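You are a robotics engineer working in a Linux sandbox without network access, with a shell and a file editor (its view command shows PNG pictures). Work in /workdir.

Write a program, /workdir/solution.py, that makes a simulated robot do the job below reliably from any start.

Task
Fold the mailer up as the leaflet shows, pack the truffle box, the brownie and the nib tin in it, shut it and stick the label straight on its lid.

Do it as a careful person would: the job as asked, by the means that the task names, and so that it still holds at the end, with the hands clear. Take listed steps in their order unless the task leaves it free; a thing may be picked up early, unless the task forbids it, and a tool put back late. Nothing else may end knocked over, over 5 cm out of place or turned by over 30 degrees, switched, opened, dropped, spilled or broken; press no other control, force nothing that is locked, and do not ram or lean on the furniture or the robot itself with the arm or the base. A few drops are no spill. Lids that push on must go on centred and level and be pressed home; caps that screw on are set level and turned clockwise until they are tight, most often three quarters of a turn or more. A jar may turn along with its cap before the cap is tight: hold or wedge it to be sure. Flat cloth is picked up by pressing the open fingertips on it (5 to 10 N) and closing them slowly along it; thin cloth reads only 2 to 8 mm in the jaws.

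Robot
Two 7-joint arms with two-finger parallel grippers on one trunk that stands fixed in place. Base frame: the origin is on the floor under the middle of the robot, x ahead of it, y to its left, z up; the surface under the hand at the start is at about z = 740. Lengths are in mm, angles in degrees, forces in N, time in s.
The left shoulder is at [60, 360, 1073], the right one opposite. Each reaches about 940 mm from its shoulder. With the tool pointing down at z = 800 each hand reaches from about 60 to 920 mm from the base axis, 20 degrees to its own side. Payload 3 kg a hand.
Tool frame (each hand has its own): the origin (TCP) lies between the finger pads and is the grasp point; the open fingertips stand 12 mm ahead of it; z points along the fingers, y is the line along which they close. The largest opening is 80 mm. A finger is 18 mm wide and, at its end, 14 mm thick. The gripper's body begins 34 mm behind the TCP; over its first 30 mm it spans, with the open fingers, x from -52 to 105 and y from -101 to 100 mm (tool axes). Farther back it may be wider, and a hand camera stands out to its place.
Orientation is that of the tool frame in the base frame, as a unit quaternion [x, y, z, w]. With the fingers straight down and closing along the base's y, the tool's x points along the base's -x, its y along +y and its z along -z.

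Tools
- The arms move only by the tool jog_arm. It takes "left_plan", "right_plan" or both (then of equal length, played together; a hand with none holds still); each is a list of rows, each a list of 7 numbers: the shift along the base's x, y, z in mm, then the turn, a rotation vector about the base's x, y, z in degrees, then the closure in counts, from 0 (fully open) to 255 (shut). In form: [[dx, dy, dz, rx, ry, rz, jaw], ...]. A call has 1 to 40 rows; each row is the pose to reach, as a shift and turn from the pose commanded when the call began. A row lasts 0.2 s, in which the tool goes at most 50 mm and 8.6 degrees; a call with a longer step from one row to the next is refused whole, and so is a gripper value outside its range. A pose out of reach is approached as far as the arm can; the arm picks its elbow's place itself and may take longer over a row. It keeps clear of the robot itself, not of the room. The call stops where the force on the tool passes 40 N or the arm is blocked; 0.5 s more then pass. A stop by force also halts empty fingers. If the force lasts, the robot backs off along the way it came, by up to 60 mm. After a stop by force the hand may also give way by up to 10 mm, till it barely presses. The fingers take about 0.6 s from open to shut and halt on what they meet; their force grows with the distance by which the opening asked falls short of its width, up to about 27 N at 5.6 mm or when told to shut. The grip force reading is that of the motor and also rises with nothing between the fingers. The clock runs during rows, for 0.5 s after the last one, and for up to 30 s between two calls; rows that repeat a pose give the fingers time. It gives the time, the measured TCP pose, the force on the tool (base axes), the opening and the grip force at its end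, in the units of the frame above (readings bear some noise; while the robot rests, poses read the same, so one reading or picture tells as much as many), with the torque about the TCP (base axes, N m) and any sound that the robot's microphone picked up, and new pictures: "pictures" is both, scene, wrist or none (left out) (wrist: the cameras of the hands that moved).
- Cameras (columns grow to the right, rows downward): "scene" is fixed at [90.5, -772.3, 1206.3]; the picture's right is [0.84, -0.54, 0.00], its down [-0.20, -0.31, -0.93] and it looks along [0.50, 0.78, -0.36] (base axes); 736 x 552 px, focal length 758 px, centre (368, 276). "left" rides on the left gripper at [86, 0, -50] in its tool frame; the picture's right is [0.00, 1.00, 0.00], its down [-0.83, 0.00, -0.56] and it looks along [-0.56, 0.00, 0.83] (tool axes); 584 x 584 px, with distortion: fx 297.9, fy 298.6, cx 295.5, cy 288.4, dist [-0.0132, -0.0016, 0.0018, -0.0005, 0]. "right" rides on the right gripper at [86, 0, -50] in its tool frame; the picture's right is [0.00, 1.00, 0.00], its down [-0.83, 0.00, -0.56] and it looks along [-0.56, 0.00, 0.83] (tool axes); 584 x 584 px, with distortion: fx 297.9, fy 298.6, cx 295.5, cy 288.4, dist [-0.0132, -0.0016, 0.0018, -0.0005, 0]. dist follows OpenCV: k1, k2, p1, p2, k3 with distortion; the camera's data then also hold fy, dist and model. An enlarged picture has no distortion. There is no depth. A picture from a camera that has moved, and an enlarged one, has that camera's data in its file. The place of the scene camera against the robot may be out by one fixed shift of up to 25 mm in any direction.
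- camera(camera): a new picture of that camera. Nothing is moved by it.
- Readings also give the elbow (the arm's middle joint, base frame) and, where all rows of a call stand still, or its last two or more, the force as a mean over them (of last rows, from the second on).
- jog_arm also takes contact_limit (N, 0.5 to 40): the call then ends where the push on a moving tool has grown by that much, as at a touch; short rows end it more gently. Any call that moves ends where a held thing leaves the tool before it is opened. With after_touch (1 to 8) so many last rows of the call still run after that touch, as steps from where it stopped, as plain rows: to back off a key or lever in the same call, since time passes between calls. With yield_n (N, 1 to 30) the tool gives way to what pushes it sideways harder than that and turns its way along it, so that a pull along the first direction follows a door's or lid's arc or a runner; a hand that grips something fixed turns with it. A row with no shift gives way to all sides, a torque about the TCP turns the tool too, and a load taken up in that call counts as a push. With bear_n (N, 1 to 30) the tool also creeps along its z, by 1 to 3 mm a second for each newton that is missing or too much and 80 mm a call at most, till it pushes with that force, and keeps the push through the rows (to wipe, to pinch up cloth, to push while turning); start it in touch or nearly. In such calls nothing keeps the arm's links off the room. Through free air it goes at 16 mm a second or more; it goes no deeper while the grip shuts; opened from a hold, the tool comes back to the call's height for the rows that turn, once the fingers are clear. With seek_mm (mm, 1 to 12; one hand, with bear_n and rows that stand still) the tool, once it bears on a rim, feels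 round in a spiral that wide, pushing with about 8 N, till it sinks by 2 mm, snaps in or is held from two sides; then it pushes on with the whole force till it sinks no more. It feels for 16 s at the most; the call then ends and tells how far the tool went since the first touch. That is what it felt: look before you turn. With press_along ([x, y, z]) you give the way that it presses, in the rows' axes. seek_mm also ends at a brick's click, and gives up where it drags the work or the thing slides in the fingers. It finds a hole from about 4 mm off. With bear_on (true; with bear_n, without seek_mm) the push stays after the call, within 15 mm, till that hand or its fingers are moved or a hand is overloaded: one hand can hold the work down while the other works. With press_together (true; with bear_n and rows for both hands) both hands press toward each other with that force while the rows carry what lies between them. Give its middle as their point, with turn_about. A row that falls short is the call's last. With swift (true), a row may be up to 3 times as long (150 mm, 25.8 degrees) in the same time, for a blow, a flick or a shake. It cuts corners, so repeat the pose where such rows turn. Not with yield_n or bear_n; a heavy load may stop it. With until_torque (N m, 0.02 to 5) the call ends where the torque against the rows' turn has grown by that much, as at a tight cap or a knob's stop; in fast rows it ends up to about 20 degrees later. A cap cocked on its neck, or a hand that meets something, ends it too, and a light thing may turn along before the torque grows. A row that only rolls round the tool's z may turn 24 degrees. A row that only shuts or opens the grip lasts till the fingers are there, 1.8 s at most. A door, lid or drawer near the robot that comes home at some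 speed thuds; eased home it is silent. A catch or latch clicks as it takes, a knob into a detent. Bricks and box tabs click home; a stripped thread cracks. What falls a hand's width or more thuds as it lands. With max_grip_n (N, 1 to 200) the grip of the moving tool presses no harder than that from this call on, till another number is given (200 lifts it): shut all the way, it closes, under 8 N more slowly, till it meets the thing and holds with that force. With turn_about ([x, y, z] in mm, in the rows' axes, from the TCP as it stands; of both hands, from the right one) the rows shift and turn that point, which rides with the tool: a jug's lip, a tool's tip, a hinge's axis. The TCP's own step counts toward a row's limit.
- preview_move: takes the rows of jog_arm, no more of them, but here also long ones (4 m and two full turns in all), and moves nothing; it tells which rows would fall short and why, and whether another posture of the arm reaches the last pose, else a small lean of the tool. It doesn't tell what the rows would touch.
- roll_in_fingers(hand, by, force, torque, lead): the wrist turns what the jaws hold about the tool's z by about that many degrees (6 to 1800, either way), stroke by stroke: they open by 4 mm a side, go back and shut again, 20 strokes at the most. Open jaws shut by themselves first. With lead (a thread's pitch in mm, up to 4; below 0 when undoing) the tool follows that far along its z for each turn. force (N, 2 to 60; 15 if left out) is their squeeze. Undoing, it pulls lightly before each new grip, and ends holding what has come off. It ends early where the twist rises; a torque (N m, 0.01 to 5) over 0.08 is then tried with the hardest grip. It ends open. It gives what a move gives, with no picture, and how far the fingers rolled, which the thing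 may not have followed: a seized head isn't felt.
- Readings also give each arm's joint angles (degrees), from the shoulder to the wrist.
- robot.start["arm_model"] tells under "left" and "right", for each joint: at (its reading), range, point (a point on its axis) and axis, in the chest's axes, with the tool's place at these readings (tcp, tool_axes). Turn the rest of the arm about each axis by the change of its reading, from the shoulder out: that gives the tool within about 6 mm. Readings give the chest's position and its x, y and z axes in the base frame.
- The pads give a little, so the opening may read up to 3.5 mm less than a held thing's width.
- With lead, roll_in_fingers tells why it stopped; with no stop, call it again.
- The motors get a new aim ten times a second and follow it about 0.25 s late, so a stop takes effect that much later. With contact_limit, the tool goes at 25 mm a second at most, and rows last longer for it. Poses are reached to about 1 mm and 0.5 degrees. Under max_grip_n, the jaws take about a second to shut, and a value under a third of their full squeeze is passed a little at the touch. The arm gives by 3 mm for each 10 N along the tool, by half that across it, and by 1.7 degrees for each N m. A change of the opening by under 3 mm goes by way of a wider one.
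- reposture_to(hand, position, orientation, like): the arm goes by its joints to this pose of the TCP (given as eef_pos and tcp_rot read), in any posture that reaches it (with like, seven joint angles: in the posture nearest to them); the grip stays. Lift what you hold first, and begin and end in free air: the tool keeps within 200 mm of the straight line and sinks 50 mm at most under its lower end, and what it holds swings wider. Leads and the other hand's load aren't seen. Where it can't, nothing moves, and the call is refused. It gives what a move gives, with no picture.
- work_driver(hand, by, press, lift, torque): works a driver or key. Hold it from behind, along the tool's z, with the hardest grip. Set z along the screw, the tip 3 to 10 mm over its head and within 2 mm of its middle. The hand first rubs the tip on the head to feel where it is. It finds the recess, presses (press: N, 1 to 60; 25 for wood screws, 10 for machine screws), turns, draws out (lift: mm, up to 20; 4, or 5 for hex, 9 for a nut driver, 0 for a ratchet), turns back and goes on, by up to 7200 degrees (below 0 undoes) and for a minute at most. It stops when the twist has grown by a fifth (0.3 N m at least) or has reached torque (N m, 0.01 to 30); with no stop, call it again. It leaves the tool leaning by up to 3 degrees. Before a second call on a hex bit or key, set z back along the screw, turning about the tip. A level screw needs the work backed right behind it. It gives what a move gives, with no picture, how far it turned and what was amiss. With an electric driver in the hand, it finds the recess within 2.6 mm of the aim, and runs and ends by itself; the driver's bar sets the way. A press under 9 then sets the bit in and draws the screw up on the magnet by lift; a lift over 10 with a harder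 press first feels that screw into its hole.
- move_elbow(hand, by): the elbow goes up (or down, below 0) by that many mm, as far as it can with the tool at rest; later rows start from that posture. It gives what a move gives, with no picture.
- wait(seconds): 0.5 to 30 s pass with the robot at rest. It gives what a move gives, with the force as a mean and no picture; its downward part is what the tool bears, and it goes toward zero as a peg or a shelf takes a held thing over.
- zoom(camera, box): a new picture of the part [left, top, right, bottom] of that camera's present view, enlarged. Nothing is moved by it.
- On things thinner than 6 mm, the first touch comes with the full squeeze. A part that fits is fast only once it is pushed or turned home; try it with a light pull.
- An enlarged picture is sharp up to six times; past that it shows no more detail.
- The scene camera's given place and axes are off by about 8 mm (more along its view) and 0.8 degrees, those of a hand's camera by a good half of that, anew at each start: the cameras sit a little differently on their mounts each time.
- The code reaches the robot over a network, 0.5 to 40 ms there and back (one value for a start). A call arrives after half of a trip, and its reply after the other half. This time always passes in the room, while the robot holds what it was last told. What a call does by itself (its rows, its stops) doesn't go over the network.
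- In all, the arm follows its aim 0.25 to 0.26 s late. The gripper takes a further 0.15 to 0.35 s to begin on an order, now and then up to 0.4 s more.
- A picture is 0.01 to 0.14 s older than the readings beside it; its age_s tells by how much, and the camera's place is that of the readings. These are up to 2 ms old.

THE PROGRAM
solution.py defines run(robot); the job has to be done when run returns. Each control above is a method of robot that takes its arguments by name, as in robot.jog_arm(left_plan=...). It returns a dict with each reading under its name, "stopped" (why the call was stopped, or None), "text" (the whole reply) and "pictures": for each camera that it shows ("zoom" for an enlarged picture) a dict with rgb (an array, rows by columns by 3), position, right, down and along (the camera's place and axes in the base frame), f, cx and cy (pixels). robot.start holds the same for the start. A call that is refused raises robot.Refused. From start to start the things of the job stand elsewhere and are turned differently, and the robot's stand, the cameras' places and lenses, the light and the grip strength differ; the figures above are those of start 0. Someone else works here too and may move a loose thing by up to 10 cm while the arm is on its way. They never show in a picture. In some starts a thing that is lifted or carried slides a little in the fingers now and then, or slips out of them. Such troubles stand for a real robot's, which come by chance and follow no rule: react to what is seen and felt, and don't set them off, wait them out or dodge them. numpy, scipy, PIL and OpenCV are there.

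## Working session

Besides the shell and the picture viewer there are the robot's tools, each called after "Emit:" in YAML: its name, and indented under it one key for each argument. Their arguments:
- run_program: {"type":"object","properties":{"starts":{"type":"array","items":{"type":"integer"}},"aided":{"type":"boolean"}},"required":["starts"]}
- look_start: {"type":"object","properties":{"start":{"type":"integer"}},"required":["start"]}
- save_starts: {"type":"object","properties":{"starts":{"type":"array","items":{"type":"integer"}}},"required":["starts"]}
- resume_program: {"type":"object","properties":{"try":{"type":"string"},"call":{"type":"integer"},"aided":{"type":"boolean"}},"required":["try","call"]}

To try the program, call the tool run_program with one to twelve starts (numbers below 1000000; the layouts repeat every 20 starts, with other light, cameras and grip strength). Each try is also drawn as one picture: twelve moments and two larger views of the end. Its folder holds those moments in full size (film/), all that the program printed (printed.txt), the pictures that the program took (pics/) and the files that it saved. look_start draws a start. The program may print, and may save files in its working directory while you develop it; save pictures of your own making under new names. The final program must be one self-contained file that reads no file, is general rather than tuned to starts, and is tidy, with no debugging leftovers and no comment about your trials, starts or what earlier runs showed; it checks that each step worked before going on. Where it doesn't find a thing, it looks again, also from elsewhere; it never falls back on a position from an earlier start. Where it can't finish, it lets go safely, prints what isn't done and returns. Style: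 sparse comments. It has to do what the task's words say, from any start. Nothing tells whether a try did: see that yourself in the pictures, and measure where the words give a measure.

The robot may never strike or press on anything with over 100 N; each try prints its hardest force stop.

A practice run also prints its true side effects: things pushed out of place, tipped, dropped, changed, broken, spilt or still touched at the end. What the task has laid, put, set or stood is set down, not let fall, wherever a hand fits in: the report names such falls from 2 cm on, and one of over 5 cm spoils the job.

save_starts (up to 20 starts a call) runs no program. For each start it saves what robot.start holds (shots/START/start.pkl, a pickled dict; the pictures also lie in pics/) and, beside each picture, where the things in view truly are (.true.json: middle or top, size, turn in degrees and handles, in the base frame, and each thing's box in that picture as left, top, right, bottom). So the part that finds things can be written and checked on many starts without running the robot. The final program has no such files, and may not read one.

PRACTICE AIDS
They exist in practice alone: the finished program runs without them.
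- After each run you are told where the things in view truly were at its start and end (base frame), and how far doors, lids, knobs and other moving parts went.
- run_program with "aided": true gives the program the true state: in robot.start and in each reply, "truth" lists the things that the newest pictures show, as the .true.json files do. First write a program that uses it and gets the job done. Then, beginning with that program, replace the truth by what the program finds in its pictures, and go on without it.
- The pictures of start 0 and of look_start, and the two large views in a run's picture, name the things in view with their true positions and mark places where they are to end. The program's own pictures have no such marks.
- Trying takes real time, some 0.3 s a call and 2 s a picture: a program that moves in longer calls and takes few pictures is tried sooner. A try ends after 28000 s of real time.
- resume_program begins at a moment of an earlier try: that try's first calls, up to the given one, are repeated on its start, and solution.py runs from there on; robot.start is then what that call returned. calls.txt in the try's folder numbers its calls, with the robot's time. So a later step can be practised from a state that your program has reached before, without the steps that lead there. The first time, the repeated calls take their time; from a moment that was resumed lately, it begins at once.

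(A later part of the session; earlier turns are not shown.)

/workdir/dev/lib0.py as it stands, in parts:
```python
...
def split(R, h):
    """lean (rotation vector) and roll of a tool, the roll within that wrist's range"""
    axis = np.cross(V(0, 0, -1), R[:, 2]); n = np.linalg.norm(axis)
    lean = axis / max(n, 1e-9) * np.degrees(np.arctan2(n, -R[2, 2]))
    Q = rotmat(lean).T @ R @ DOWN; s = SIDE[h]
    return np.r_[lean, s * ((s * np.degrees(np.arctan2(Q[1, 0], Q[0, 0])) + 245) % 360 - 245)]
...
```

```bash
cd /workdir; for s in 19 39 59 79; do ls -l --time-style=full-iso runs/041_start$s/v*.pkl | awk '{print substr($7,1,8)}' | sed -n '1p;$p' | tr '\n' ' '; done; echo; cut -c1-190 runs/041_start19/log.txt | sed -n '/ over t=/,$p' | grep -v 'Ear=[0-9.]*$\|pinched\|press t'
```

```text
22:59:03 23:18:12 22:59:05 23:08:59 22:59:04 23:17:48 22:59:04 23:17:23 
     [66] over t=88.1 r e=[0.5 0.6 0.3] F=[ 0.8 -0.8  0.9] w=0.0 el=-271 hold=19 bWal=26.6 Lid=7 [508  10 742  -7   0]
     [67] turned t=94.3 r e=[-0.4  0.   0.2] F=[ 0.4 -0.4  1.3] w=0.0 el=-217 hold=20 Lid=5.1
     [68] slid t=95.8 r e=[ 1.7 -0.6  0.9] F=[-0.2 -1.2  4.8] w=0.0 el=-194 hold=20 bWal=136.1 lbEar=-2 Lid=1.3 rbEar=-2
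  !![69] short right [522.  -45.  774.8] [ 6.  -1.4  7.8] [ 0.3 -0.3 -0.3] [ 7.1 -1.1 17.7] [43.2, 40.2, -16.0, 105.3, 34.9, 61.5, 22.2]
     [69] pressed t=97.3 r e=[ 6.  -1.4  7.8] F=[ 7.1 -1.1 17.7] w=0.0 el=-195 hold=19 bWal=142.8 lbEar=-10.6 rbEar=-10.6
     [71] held t=103.8 r e=[ 3.3 -1.2  3.6] F=[ 1.9 -0.6 11.2] w=0.0 el=-192 hold=18 bWal=148.3 lbEar=-27.9 rbEar=-27.9
     rest bWal=86.8 lbEar=-11.5
=== walls done 73
      [480 -41 742   0   0]
      bWal=84.4 fWal=83 rOutWal=2.4 rWalTop=2 [480 -44 764   0  10]
flap [ -2. 193.  48.]
      fWal=88.5 lInnWal=7.2 lOutWal=13.1 lWalTop=8 [481 -43 743   0   1]
     [100] up t=157.7 l e=[ 0.7 -0.6  0.6] F=[ 0.9  0.4 -0.7] w=0.0 el=322 hold=10 lOutWal=77.8
      lInnWal=1.4 lWalTop=1.3
     vertical lInnWal=8.3 lOutWal=82.4 lWalTop=12.1
     [106] over t=169.3 l e=[ 0.8 -0.4  1.5] F=[1.7 0.9 2.2] w=48.4 el=280 hold=12 lInnWal=14.4 lOutWal=90.5 lWalTop=72.6
     down lbEar=90.3 lInnWal=50.4 lWalTop=89.9
     squeezed 38.0 lfEar=89.6 lInnWal=110.4 lWalTop=69.6
  ~~[109] heard: click, click
     g4 30.1 lInnWal=95.3 lWalTop=85.1
     home 29.6 lInnWal=90.2 lWalTop=89.9
      lInnWal=89.6
=== left done 116
      [480  10 742   0   0]
      lWalTop=89.6 rbEar=91.8 rLidWin=34
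      bWal=90.2 [482  14 762   0   9]
flap [   0. -190.   56.]
      rInnWal=7.1 rOutWal=12.7 rWalTop=7.9 [482  12 746   0   0]
     [144] up t=233.9 r e=[ 0.1 -1.  -0.1] F=[-0.1 -3.8 -0.9] w=0.0 el=-285 hold=10 rInnWal=4.9 rLidWin=63.6 rOutWal=78 rWalTop=5.8
      bWal=84 rInnWal=1.4 rWalTop=1.3
     vertical lInnWal=89.9 rInnWal=7.4 rLidWin=82.5 rOutWal=82.1 rWalTop=9.7
     [150] over t=245.6 r e=[-0.2  0.3  0.9] F=[ 0.  -1.7  1.7] w=47.3 el=-225 hold=12 rInnWal=13.4 rLidWin=118.3 rOutWal=90.5 rWalTop=74.4 [483  14 741   1   0]
     down rInnWal=48.7 rWalTop=90.8
     squeezed 38.1 rbEar=89.6 rInnWal=110 rWalTop=70
  ~~[153] heard: click, click
     g4 30.3 rInnWal=96.3 rWalTop=84.1
     home 29.5 rInnWal=91.4 rWalTop=89
      rLidWin=78.1 rWalTop=87.9 [483  12 741   0   0]
      Lid=-1.5
=== right done 160
24.5 12.1
brownie 24.0
     [171] set t=282.8 l e=[0.2 0.7 0.3] F=[-0.9  0.3  0.2] w=24.1 el=263
brownie [-2.  4. 12.]
39.6 10.4
truffle box 39.6
     [181] set t=304.1 l e=[ 0.2 -0.1 -0.2] F=[ 0.  -0.5 -1. ] w=39.6 el=278 [482  15 741   0   0]
truffle box [-1. 52. 21.]
      [482  20 741   0   0]
44.7 9.0
nib tin 44.7
     [191] set t=322.9 l e=[ 1.4 -0.7  0.1] F=[-0.3 -0.6 -0.6] w=44.7 el=251 [483  17 741   1   0]
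nib tin [  0. -46.  14.]
      [483  14 741   1   0]
=== packed 193
     [200] rim [ -5.6 -94.6  63.6] t=339.4 r e=[0.  0.  8.7] F=[-1.6 -0.5 20.7] w=56.0 el=-242
      lLidWin=92.4 rLidWin=70.2 [479  15 741   3   0]
     [211] rim [-4.5 93.8 63.6] t=355.6 l e=[0.  0.  7.9] F=[-1.4 -0.1 18.9] w=56.4 el=399 hold=16
      lWalTop=89.9 rLidWin=93.8
=== wings done 217
     [221] l90 t=377.7 r e=[ 0.9 -0.5 -0.2] F=[ 0.6 -1.4  1.2] w=29.7 el=-197 hold=19 bWal=89.3 lInnWal=89.5 lWalTop=90.7 Lid=87.9 TucFla=4.1
     [222] f126 t=379.0 r e=[1.  0.3 3. ] F=[-0.6 -4.4  9.4] w=29.8 el=-186 hold=18 fWal=90.7 TucFla=35.2
     [223] f151 t=380.3 r e=[-2.1 -0.2  0.4] F=[-7.5 -3.3  0.7] w=29.5 el=-182 hold=18 TucFla=47 [483  17 741   5   0]
     [224] raised t=382.9 r e=[0.5 0.5 0.8] F=[-1.2 -0.3  0.8] w=29.7 el=-203 hold=19 Lid=81.5 TucFla=21.8
     [226] entered t=384.6 r e=[1.4 0.4 1.1] F=[ 1.3 -0.3  1.1] w=29.7 el=-190 hold=19 Lid=91.3
     let go Lid=63.7
     [231] down t=391.3 r e=[1.  0.2 0.7] F=[-0.7  0.3  1.2] w=29.7 el=-185 hold=18 lWalTop=91 Lid=90.1
     [233] lid [-35.  -20.1  78.6] t=393.9 r e=[0. 0. 4.] F=[-1.9 -1.8  9.6] w=29.7 el=-183 hold=18 TucFla=13.2
     free Lid=56.6 TucFla=15.7
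     [242] l90 t=411.2 r e=[-0.6 -0.2  0.2] F=[-0.9 -1.3  0.8] w=29.7 el=-195 hold=20 lInnWal=88.4 lWalTop=91.9 Lid=86.1 TucFla=20.9
     [243] f126 t=412.5 r e=[-0.7  0.1 -0.9] F=[-4.2 -1.3  2. ] w=29.7 el=-180 hold=19 Lid=88.2 TucFla=39.5
     [244] f151 t=413.9 r e=[-2.2  0.5 -0.2] F=[-5.5 -1.5  0.3] w=29.6 el=-176 hold=18 TucFla=55.4 [486  18 741   6   0]
     [245] raised t=416.4 r e=[0.3 0.3 0.4] F=[-1.5  0.6  1.3] w=29.9 el=-199 hold=19 Lid=84.1 TucFla=26.1 [488  19 741   7   0]
     [247] entered t=418.1 r e=[ 0.9 -0.2  2.1] F=[-1.3 -1.2  6.4] w=29.8 el=-187 hold=19 Lid=92.8 TucFla=21.3
     let go bWal=86.9 Lid=69.6
     [252] down t=424.9 r e=[ 0.2 -0.1 -0.1] F=[-0.4 -0.9  3.3] w=29.8 el=-183 hold=19 lInnWal=87.6 lWalTop=92.2 Lid=91.5 TucFla=18.9
     [254] lid [-35.5 -20.6  79.2] t=427.6 r e=[0.  0.  3.8] F=[-1.2 -1.7  9. ] w=29.8 el=-180 hold=18 TucFla=15.1
     free Lid=70.7 TucFla=19.4
=== shut 259
FAIL lid
```

```bash
cd /workdir; for s in 39 59 79; do echo "== $s"; cut -c1-170 runs/041_start$s/log.txt | sed -n '/ over t=/,$p' | grep 'pressed\|held\| rest\|Win=\|g[234] \|^[0-9.]* [0-9.]*$\|!!\|f126\|f151\|raised\|entered\|bWal' | sed 's/ el=[-0-9]*//; s/ w=[0-9.]*//'; done; grep -h '!!' runs/041_start19/log.txt | cut -c1-100
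python3 - <<'EOF'
import pickle,glob,cv2,numpy as np
fs=sorted(glob.glob('runs/041_start19/v1[3-5]*.pkl'))+sorted(glob.glob('runs/041_start19/v2[2-3]*.pkl'))[:4]
ims=[]
for f in fs:
    d=pickle.load(open(f,'rb')); im=d['pic']['rgb'][...,::-1].copy()
    if d['cam']=='scene': im=im[130:480,60:410]
    im=cv2.resize(im,(380,380)); cv2.putText(im,f.split('/')[-1],(5,15),0,.5,(0,255,255),1); ims.append(im)
while len(ims)%4: ims.append(ims[0]*0)
cv2.imwrite('/tmp/a.png',np.vstack([np.hstack(ims[i:i+4]) for i in range(0,len(ims),4)]))
EOF
```

```text
== 39
     [60] over t=84.6 r e=[ 0.1  1.6 -0.1] F=[ 0.2 -0.7  1.4] hold=19 bWal=26.5 Lid=6.8
     [62] slid t=92.3 r e=[-0.2  0.2  1.1] F=[ 0.5 -0.7  5.5] hold=19 bWal=137 lbEar=-2.6 Lid=1.5 rbEar=-2.6
     [63] pressed t=93.8 r e=[ 3.8 -0.3  6.6] F=[ 3.5 -0.4 13.7] hold=19 bWal=142.6 lbEar=-10.7 rbEar=-10.7
     [65] held t=100.3 r e=[ 1.6 -0.1  3.2] F=[ 1.1 -0.6  8.9] hold=19 bWal=146.9 lbEar=-25.1 rbEar=-25.1
     rest bWal=85.8 lbEar=-9.6 [507  11 742  -7   0]
     [70] pinched t=112.2 r e=[-0.8  0.2  0. ] F=[ 0.4 -0.1  1.8] bWal=82.1 fWal=89.8 rbEar=-9.6
      bWal=93.5 lbEar=91.6
      bWal=83.2 fWal=82.4 rOutWal=2.4 rWalTop=2 [480 -44 765   0  10]
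     g4 29.8 lInnWal=92.5 lWalTop=87.1
      rbEar=56.8 rLidWin=39.3
      bWal=91.2 [481  13 763   0   9]
     [138] up t=231.7 r e=[ 0.4 -0.1 -0.1] F=[ 1.6 -0.2  0.9] hold=9 rLidWin=29.7 rOutWal=0
== 59
     [63] over t=83.7 r e=[-0.2  0.2 -0.1] F=[1.4 0.6 0.2] hold=19 bWal=26.9 Lid=6.8
     [65] slid t=91.4 r e=[0.2 0.9 1.2] F=[-0.4  0.6  6.3] hold=20 bWal=137.4 lbEar=-3.1 Lid=1.6 rbEar=-3.1
  !![66] short right [518.7 -44.8 772.2] [ 6.4 -0.1 10.1] [0.2 0.1 0. ] [ 6.8 -0.5 20.9] [43.1, 40.0, -15.6, 105.5, 34.6, 61.5, 22.4]
     [66] pressed t=92.9 r e=[ 6.4 -0.1 10.1] F=[ 6.8 -0.5 20.9] hold=19 bWal=144.4 lbEar=-13.6 rbEar=-13.6
     [68] held t=99.4 r e=[2.9 0.6 4.9] F=[ 2.3  0.8 11.6] hold=19 bWal=151 lbEar=-38.5 rbEar=-38.5
     rest bWal=88.4 lbEar=-15.5 rbEar=-15.5
     [73] pinched t=111.1 r e=[ 0.4 -0.4  0.2] F=[0.8 0.8 0.9] bWal=84.5 fWal=89.9 [507   8 741  -7   0]
      bWal=88.8 lbEar=91.9
      bWal=85.8 fWal=82.1 rOutWal=2.4 rWalTop=2.1 [481 -44 766   0  10]
     g4 29.7 lfEar=89.5 lInnWal=92.6 lWalTop=87.8
      bWal=91.3 rbEar=91.5
     [141] up t=229.8 r e=[-0.4  0.1 -1.1] F=[ 0.1  0.  -0.2] hold=13 bWal=83.8 rInnWal=4.7 rLidWin=4.2 rOutWal=79.3 rWalTop=5.5
     g4 29.8 rInnWal=91.4 rWalTop=89.1
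27.8 6.1
39.7 5.2
44.8 7.8
      lInnWal=89.9 lLidWin=94.9 lWalTop=89.5
      rInnWal=89.8 rLidWin=93.9 rWalTop=89.5
     [218] l90 t=369.6 r e=[-0.1  0.1 -0.6] F=[ 0.2 -0.7  2.7] hold=21 bWal=89.2 Lid=87.9 TucFla=4.2
     [219] f126 t=370.9 r e=[0.3 0.4 2.7] F=[-0.3  0.1  8.2] hold=20 lWalTop=89.8 TucFla=35.3
     [220] f151 t=372.2 r e=[-2.7 -0.5 -0.7] F=[-6.4 -0.9  2.2] hold=19 TucFla=51.4 [484   8 741   1   0]
     [221] raised t=374.7 r e=[ 1.4 -0.2  1.1] F=[-2.7  0.1  1.1] hold=19 Lid=83.7 TucFla=24 [486   8 741   2   0]
     [223] entered t=376.4 r e=[ 1.4 -0.2  2. ] F=[0.1 0.  3.1] hold=18 Lid=92
     let go bWal=86.4 Lid=64
     [240] f126 t=404.1 r e=[-0.5  1.3  0.2] F=[-3.3  1.6  3. ] hold=20 TucFla=38.3
     [241] f151 t=405.4 r e=[-0.7  0.2 -1.9] F=[-5.9 -1.5  2. ] hold=19 TucFla=51.1 [490  10 741   4   0]
     [242] raised t=408.0 r e=[ 0.6  0.1 -0.5] F=[0.  0.3 1.6] hold=19 Lid=81.7 TucFla=25.3
     [244] entered t=409.7 r e=[0.7 0.6 1. ] F=[ 0.6 -1.6  5. ] hold=19 Lid=92.5
== 79
     [62] over t=86.6 r e=[ 0.3 -0.  -0.7] F=[1.3 0.8 0.9] hold=20 bWal=26.9 Lid=7.1 [506  10 742  -7   0]
     [64] slid t=94.3 r e=[ 1.7 -1.1  2.1] F=[-0.3 -1.   3.2] hold=20 bWal=135.3 Lid=1.4
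  !![65] short right [520.  -45.  774.8] [ 6.1 -1.4  8.1] [ 0. -0.  0.] [ 4.1 -4.  17.2] [43.7, 40.1, -16.4, 105.5, 34.9, 61.9, 22.2]
     [65] pressed t=95.9 r e=[ 6.1 -1.4  8.1] F=[ 4.1 -4.  17.2] hold=19 bWal=142.5 lbEar=-9.9 rbEar=-9.9
     [67] held t=99.4 r e=[ 3.4 -1.   4.4] F=[ 2.  -3.6 11.5] hold=19 bWal=147.3 lbEar=-25.4 rbEar=-25.4
     rest bWal=84 lbEar=-8.4 rbEar=-8.4
     [72] pinched t=111.3 r e=[ 0.4  0.8 -1.3] F=[0.3 0.1 0.5] bWal=80.7 fWal=89.7
      bWal=84.4 lbEar=92.1
      bWal=81.3 fWal=82 rOutWal=2.4 rWalTop=2 [481 -47 765   0  10]
     g4 30.9 lInnWal=99.5 lWalTop=79.7
     home 29.9 bWal=83.7 lInnWal=92.8 lWalTop=87
      bWal=90.1 rbEar=91.6 rLidWin=30.8 rOutWal=0.3 [483  11 742   0   0]
     [140] up t=232.3 r e=[ 0.8 -0.   0.1] F=[ 1.3 -2.4 -1.1] hold=11 bWal=83.8 lWalTop=86.7 Lid=-3.3 rLidWin=65.1 rOutWal=78.5
      Lid=-0.6 rInnWal=1.4 rLidWin=31.5 rOutWal=35.3 rWalTop=1.3
     vertical Lid=-3.9 rInnWal=7.8 rLidWin=88.3 rOutWal=81.6 rWalTop=14.6
     [146] over t=244.2 r e=[ 0.2 -0.1  0.5] F=[-2.3 -0.9  2. ] hold=11 Lid=-1.3 rInnWal=12.6 rLidWin=117.5 rOutWal=90.3 rWalTop=75.4
     down rInnWal=51.5 rLidWin=135.5 rWalTop=89.3
     squeezed 37.5 rbEar=89.6 rfEar=89.6 rInnWal=110 rLidWin=112.4 rWalTop=70 [485  12 741   1   0]
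     g4 30.0 rInnWal=92.2 rWalTop=88.2
     home 29.7 rInnWal=91.1 rLidWin=114.6
      rLidWin=77.7
  !![163] stopped in row 3 (left hand): the held thing left the tool; the commanded pose is now the measu
33.4 3.8
  !![164] stopped in row 2 (left hand): the held thing left the tool; the commanded pose is now the measu
40.0 6.9
44.6 6.9
      lLidWin=93 rLidWin=69.9 [480  17 741   2   0]
      rLidWin=94.4
     [217] l90 t=376.3 r e=[-2.  -0.9 -1.6] F=[-1.1 -0.9  3.8] hold=20 bWal=88.4 Lid=87.8 TucFla=6
     [218] f126 t=377.7 r e=[-0.9 -0.4  1. ] F=[-2.3 -4.3  7.8] hold=20 TucFla=36.4
     [219] f151 t=379.0 r e=[-3.2 -0.7 -1.5] F=[-6.7 -1.5  2.2] hold=19 TucFla=49.5 [482  17 741   3   0]
     [220] raised t=381.6 r e=[-1.2 -0.4  0.2] F=[-1.1  0.2  1.3] hold=21 Lid=82.7 TucFla=23
     [222] entered t=383.4 r e=[-0.2  0.9  1.6] F=[ 0.2 -0.1  4.5] hold=19 Lid=92.1 TucFla=19.4
     [239] f126 t=407.6 r e=[-1.4 -0.1  0.8] F=[-3.5 -2.   0.8] hold=20 Lid=89 TucFla=36.8
     [240] f151 t=409.0 r e=[-2.5 -1.2 -0.1] F=[-5.9 -1.9  1.6] hold=17 TucFla=49.3 [488  18 741   6   0]
     [241] raised t=411.5 r e=[ 0.6 -0.5  0.3] F=[-0.4 -0.1  0.9] hold=18 Lid=84 TucFla=25.1
     [243] entered t=413.3 r e=[-0.4  0.   0.3] F=[ 0.  -0.5  0.7] hold=17 Lid=92.8
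     let go bWal=84.4 Lid=65.9
  !![14] stopped in row 2 (left hand): the force on the tool passed its limit at 40 N (the readings 
  !![69] short right [522.  -45.  774.8] [ 6.  -1.4  7.8] [ 0.3 -0.3 -0.3] [ 7.1 -1.1 17.7] [43.2, 4
```

View /tmp/a.png

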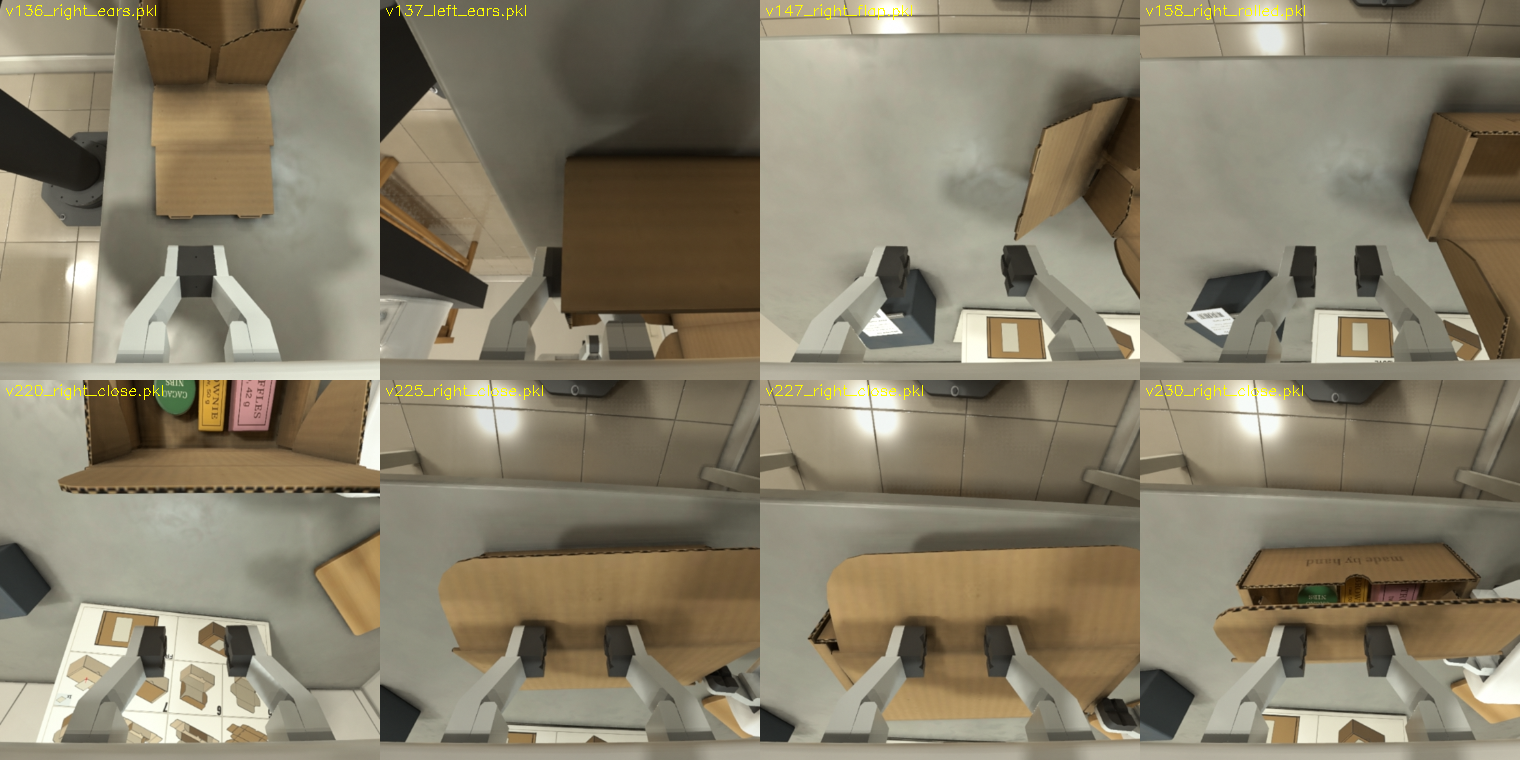

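```bash
cd /workdir; wc -l dev/*.py; ls runs | tail -30
```

```text
    24 dev/e1.py
    14 dev/e10.py
    13 dev/e11.py
    14 dev/e2.py
    10 dev/e3.py
     3 dev/e4.py
    39 dev/e5.py
    33 dev/e6.py
    11 dev/e7.py
    29 dev/e8.py
    20 dev/e9.py
     8 dev/ed.py
    52 dev/kin.py
     7 dev/lay.py
   200 dev/lib0.py
   178 dev/lib0_old.py
    20 dev/man.py
    63 dev/mock.py
    11 dev/mont.py
    21 dev/plan.py
   253 dev/steps.py
   193 dev/steps_034.py
   219 dev/steps_036.py
   244 dev/steps_039.py
   243 dev/steps_040.py
   123 dev/steps_old.py
  2045 total
031_start15
031_start19
031_start3
032_start15
032_start19
033_start19
034_start18
034_start19
035_start18
035_start19
035_start8
036_start13
036_start19
038_start19
038_start39
038_start59
038_start79
039_start19
039_start39
039_start59
039_start99
040_start19
040_start39
040_start59
040_start79
040_start99
041_start19
041_start39
041_start59
041_start79
```

```bash
cd /workdir/dev; cat lib0.py
```

```text
import numpy as np, json, pickle, time, re
from scipy.spatial.transform import Rotation as Rot
np.set_printoptions(precision=1, suppress=True, linewidth=200)
DOWN = np.diag([-1., 1., -1.])
def rx(a): return Rot.from_euler('x', a, degrees=True).as_matrix()
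def ry(a): return Rot.from_euler('y', a, degrees=True).as_matrix()
def rz(a): return Rot.from_euler('z', a, degrees=True).as_matrix()
def rotvec(M): return np.degrees(Rot.from_matrix(M).as_rotvec())
def rotmat(v): return Rot.from_rotvec(np.radians(v)).as_matrix()
def V(*a): return np.array(a, float)
def jaw_of(w): return float(np.clip(255 * (1 - w / 80.), 0, 255))

SIDE = {'left': 1, 'right': -1}
OTHER = {'left': 'right', 'right': 'left'}
def split(R, h):
    """lean (rotation vector) and roll of a tool, the roll within that wrist's range"""
    axis = np.cross(V(0, 0, -1), R[:, 2]); n = np.linalg.norm(axis)
    lean = axis / max(n, 1e-9) * np.degrees(np.arctan2(n, -R[2, 2]))
    Q = rotmat(lean).T @ R @ DOWN; s = SIDE[h]
    return np.r_[lean, s * ((s * np.degrees(np.arctan2(Q[1, 0], Q[0, 0])) + 245) % 360 - 245)]
def join(o): return rotmat(o[:3]) @ rz(o[3]) @ DOWN
class Fail(Exception): pass
class Bot:
    def __init__(s, robot):
        s.robot = robot; s.cmd = {}; s.jaw = {}; s.n = 0; s.truth = {}; s.said = {}; s.clicks = 0; s.hiccups = 0; s.opt = {}
        s.pressing = {}; s.seen = {h: 1 for h in SIDE}
        s.take(robot.start, False)
        for h in SIDE:
            s.cmd[h] = s.pose(h)
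            w = s.r[h + '_grip_width']
            s.jaw[h] = 255 if w < 10 else 0 if w > 78 else jaw_of(w)
    def take(s, r, count=True):
        s.n += count
        if 'left_eef_pos' in r: s.r = r
        if r.get('truth'): s.fresh = {t['name'] for t in r['truth']}; s.truth.update({t['name']: t for t in r['truth']})
        return r
    def pose(s, h): return V(*s.r[h + '_eef_pos']), Rot.from_quat(s.r[h + '_tcp_rot']).as_matrix()
    def force(s, h): return V(*s.r[h + '_contact_force'])
    def width(s, h): return s.r[h + '_grip_width']
    def sync(s, h): s.cmd[h] = s.pose(h)[0], s.cmd[h][1]
    def call(s, name, **k):
        r = s.take(getattr(s.robot, name)(**k))
        if r.get('stopped'): print(f'  !![{s.n}]', r['stopped'][:95])
        if 'blocked' in (r.get('stopped') or ''): print(s.r['left_joint angles'], s.r['right_joint angles']); raise Fail('blocked')
        for l in r['text'].split('\n'):
            if 'heard' in l: print(f'  ~~[{s.n}]', l[:150]); s.clicks += l.count('click')
        for h in s.pressing if s.opt.get('servo') else (): s.cmd[h] = s.pose(h)[0] - V(0, 0, .42 * s.force(h)[2]), s.cmd[h][1]
        return r
    def play(s, paths, **kw):
        """paths: hand -> list of (p, R, jaw), one a row"""
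        n = max(len(p) for p in paths.values())
        paths = {h: p + [p[-1]] * (n - len(p)) for h, p in paths.items()}
        pics = kw.pop('pictures', None)
        for i in range(0, n, 40):
            a = dict(kw)
            if not s.opt.get('servo'): a.pop('bear_on', 0)
            if pics and i + 40 >= n: a['pictures'] = pics
            for h, path in paths.items():
                p0, R0 = s.cmd[h]; s.pressing.pop(h, 0)
                a[h + '_plan'] = [[*map(float, p - p0), *map(float, rotvec(R @ R0.T)), int(round(j))] for p, R, j in path[i:i + 40]]
            r = s.call('jog_arm', **a)
            held = dict(s.pressing)
            if r['stopped']: s.pressing.clear()
            for h, path in paths.items():
                p, R, s.jaw[h] = path[min(i + 39, n - 1)]; q, Q = s.pose(h); f = s.force(h)
                if r['stopped']: s.cmd[h] = q, Q; s.seen[h] = 1
                elif 'bear_n' in kw:
                    s.cmd[h] = q - V(0, 0, .42 * f[2] * (f[2] > 2)), R; s.seen[h] = 0
                    if kw.get('bear_on'): s.pressing[h] = kw['bear_n']
                else:
                    s.cmd[h] = p, R; off = np.linalg.norm(q - p)
                    if off > 9 or np.linalg.norm(rotvec(Q @ R.T)) > 5:
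                        print(f'  !![{s.n}] short', h, p, q - p, rotvec(Q @ R.T), f, s.r[h + '_joint angles'])
                        if off > 25: raise Fail('short')
                        if np.linalg.norm(f) < 4: s.cmd[h] = q, Q; s.seen[h] = 1
                    elif np.linalg.norm(f) < 2.5 and s.seen[h] < 4 and q[2] > 790 and s.free(h):
                        s.seen[h] += 1; s.cmd[h] = p + (q - p) / s.seen[h], R
            if r['stopped']:
                for o, f in held.items():
                    s.cmd[o] = s.pose(o)[0] - V(0, 0, .42 * max(0, s.force(o)[2])), s.cmd[o][1]
                    if f'({o} hand)' in r['stopped'] and s.hiccups < 8:
                        s.hiccups += 1; print(s.force(o), s.r[o + '_joint angles']); k = i + int(re.search(r'row (\d+)', r['stopped'])[1]) - 1
                        bear(s, o, min(f, 11), -ZZ, 3); bear(s, o, f, -ZZ, 4, bear_on=True)
                        return s.play({h: s.line(h, [p[min(k, n - 1)]]) + p[k + 1:] for h, p in paths.items()}, **kw)
                break
            for h in paths:
                if 'bear_n' not in kw and SIDE[h] * s.r[h + '_elbow'][1] > (460 if h == 'left' else 560):
                    e = s.r[h + '_elbow']; s.call('move_elbow', hand=h, by=120); print('  elbow', h, e, s.r[h + '_elbow'], s.pose(h)[0] - s.cmd[h][0])
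        return r
    def free(s, h): return s.jaw[h] < 250 or not 1 < s.width(h) < 12
    def line(s, h, way, step=40., turn=7., start=None):
        p0, R0, j0 = start or (*s.cmd[h], s.jaw[h]); out = []
        for w in way:
            p = p0 if w[0] is None else V(*w[0]); R = R0 if len(w) < 2 or w[1] is None else w[1]
            j = j0 if len(w) < 3 or w[2] is None else w[2]
            st = w[3] if len(w) > 3 else step
            o0 = split(R0, h); v = split(R, h) - o0
            n = max(1, int(np.ceil(max(np.linalg.norm(p - p0) / st, np.linalg.norm(v) * 1.15 / turn) - 1e-6)))
            out += [(p0 + (p - p0) * k / n, join(o0 + v * k / n), j) for k in range(1, n + 1)]
            p0, R0, j0 = p, R, j
        return out
    def go(s, h, *way, step=40., turn=7., hold=0, **kw):
        rows = s.line(h, way, step, turn)
        return s.play({h: rows + [rows[-1]] * hold}, **kw)
    def go2(s, ways, step=40., turn=7., hold=0, **kw):
        P = {h: s.line(h, w, step, turn) for h, w in ways.items()}
        return s.play({h: r + [r[-1]] * hold for h, r in P.items()}, **kw)
    def show(s, tag='', hands=('left', 'right')):
        t = f"[{s.n}] {tag} t={s.r['clock']:.1f}"
        for h in hands:
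            p, R = s.pose(h)
            t += f" {h[0]} e={p - s.cmd[h][0]} F={s.force(h)} w={s.r[h + '_grip_width']} el={s.r[h + '_elbow'][1]:.0f}"
        s.angles(t + ''.join(f' hold={s.force(o)[2]:.0f}' for o in s.pressing if o not in hands))
    def angles(s, tag=''):
        ab = lambda n: ''.join(w[0] if w in ('left', 'right', 'front', 'back') else w[:3].title() for w in n.split()[1:])
        now = {ab(n): t['now'] for n, t in sorted(s.truth.items()) if 'now' in t}
        out = [f'{k}={a:g}' for k, a in now.items() if abs(a - s.said.get(k, 0)) > (.25 if 'Inn' in k and a > 80 or 'Top' in k and a > 60 else 1.9)]
        for o in out: s.said[o.split('=')[0]] = float(o.split('=')[1])
        t = s.truth.get('mailer'); m = t and V(*t['centre'], t['yaw'] + 90, t['tilt'])
        if t and np.abs(m - s.said.get('m', 0)).max() > 1.5: out.append(str(m.astype(int))); s.said['m'] = m
        if out or tag: print('    ', tag, *out)
class Frame:
    def __init__(s, c, yaw): s.c = V(c[0], c[1], 740); s.R = rz(yaw); s.yaw = yaw
    def __call__(s, u, v, z): return s.c + s.R @ V(u, v, z)
    def inv(s, p): return s.R.T @ (p - s.c)
def true_frame(b):
    m = b.truth['mailer']; return Frame(m['centre'], m['yaw'] + 90)
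_log = open('log.txt', 'w')
import builtins
def print(*a): builtins.print(*[round(float(x), 2) if isinstance(x, (float, np.floating)) else x for x in a], file=_log, flush=True)
def preview(b, tg):
    a = {}
    for h, (p, R) in tg.items():
        p0, R0 = b.cmd[h]
        a[h + '_plan'] = [[*map(float, p - p0), *map(float, rotvec(R @ R0.T)), int(b.jaw[h])]]
    return b.call('preview_move', **a)
TIP = 12.3
def corners(R, w=0.):
    return np.array([R @ V(x, y * (w / 2 + 14), TIP) for x in (-8.8, 8.8) for y in (-1, 1)])
def on_table(p, R, w=0., z=0.):
    """TCP over p such that the lowest corner is z above the table"""
    return V(p[0], p[1], 740 + z - corners(R, w)[:, 2].min())
class Hinge:
    def __init__(s, H, e0, n0): s.H, s.e0, s.n0 = H, e0, n0
    def e(s, a): a = np.radians(a); return s.e0 * np.cos(a) + s.n0 * np.sin(a)
    def n(s, a): return s.e(a + 90)
    def at(s, a, r): return s.H + r * s.e(a)
    def push(s, a, r, R, w=0.):
        n = s.n(a); c = corners(R, w) - TIP * R[:, 2]
        return s.at(a, r) - n * (1.5 + (c @ n).max()) - TIP * R[:, 2]
ZZ = V(0, 0, 1)
def snap(b, cam='scene', tag=''):
    r = b.call('camera', camera=cam)
    if 'pictures' in r and not b.robot.start.get('mock'):
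        pickle.dump(dict(pic=r['pictures'][cam], cam=cam, r={k: v for k, v in b.r.items() if k not in ('pictures', 'truth', 'arm_model')}, truth=b.truth), open(f'v{b.n:03d}_{cam}_{tag}.pkl', 'wb'))
def locate(b, *cams, tag=''):
    for c in cams: snap(b, c, tag)
    if 'mailer' not in b.fresh: snap(b)
    return true_frame(b)
def place(b, h, p, R, tol=.3, n=3):
    """nudge the command until the measured pose is p"""
    for _ in range(n):
        e = p - b.pose(h)[0]
        if abs(e[2]) < tol and np.linalg.norm(e) < 4 * tol: break
        b.sync(h); b.go(h, (p, R), hold=1)
    b.sync(h)
def bear(b, h, f, d, rows=3, **k): return b.go(h, (None,), hold=rows - 1, bear_n=f, press_along=list(map(float, d)), **k)
def hold(b, h, p, R, w=80., f=20, z=3):
    q = on_table(p, R, w, z)
    b.go(h, (q + 40 * ZZ, R, jaw_of(w)), (q + 4 * ZZ, None, None, 20))
    bear(b, h, 4, -ZZ, 5)
    if f > 12: bear(b, h, 11, -ZZ, 2)
    bear(b, h, f, -ZZ, 4, bear_on=True); b.show('hold', [h])
def holding(b, h): return b.force(h)[2] > 12
def let_go(b, h, up=50):
    b.go(h, (b.pose(h)[0] + up * ZZ,), step=25, hold=1)
def lift(b, h, hinge, r, R, w, steps, gap=5., a0=0, z=.6):
    """friction lift of a flat panel by its edge; the edge point is hinge.at(0, r)"""
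    inward = -hinge.e0; c = corners(R, w)
    low = c[c[:, 2] < c[:, 2].min() + .5]; low = low[low @ inward > (low @ inward).max() - .5].mean(0)
    q = hinge.at(0, r + gap) - low; q[2] = 740 + z - low[2]; j = jaw_of(w)
    b.go(h, (q + 30 * ZZ, R, j), (q + 2.5 * ZZ, None, None, 15))
    place(b, h, q, R)
    r1 = bear(b, h, min(4, steps[0][1]), inward, 6)
    if r1['stopped'] or (b.pose(h)[0] - q) @ inward > gap + 8: return False
    for f in np.arange(7.5, steps[0][1] + 1, 3.5):
        if bear(b, h, min(f, steps[0][1]), inward, 2)['stopped']: return False
    out = []
    for a, push in steps:
        p = b.cmd[h][0]; d = hinge.at(a, r) - hinge.at(a0, r)
        r1 = b.play({h: [(p + d * k, R, j) for k in (.5, 1, 1)]}, bear_n=push, press_along=list(-hinge.e((a + a0) / 2))); a0 = a
        f = b.force(h); creep = float((p + d - b.pose(h)[0]) @ hinge.e(a)); out.append((a, round(float(f @ hinge.e(a)), 1), round(creep, 1)))
        ok = not r1['stopped'] and (out[-1][1] > push / 2 or creep < 7)
        if not ok: break
    print('lift', ok, out); b.angles()
    return ok
def arc(b, h, hinge, a0, a1, r, R, w=0., da=8, **kw):
    f = lambda x, a: x(a) if callable(x) else x
    A = np.linspace(a0, a1, int(np.ceil(abs(a1 - a0) / da)) + 1)
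    return b.go(h, *[(hinge.push(a, f(r, a), f(R, a), w), f(R, a), jaw_of(w)) for a in A], **kw)
```

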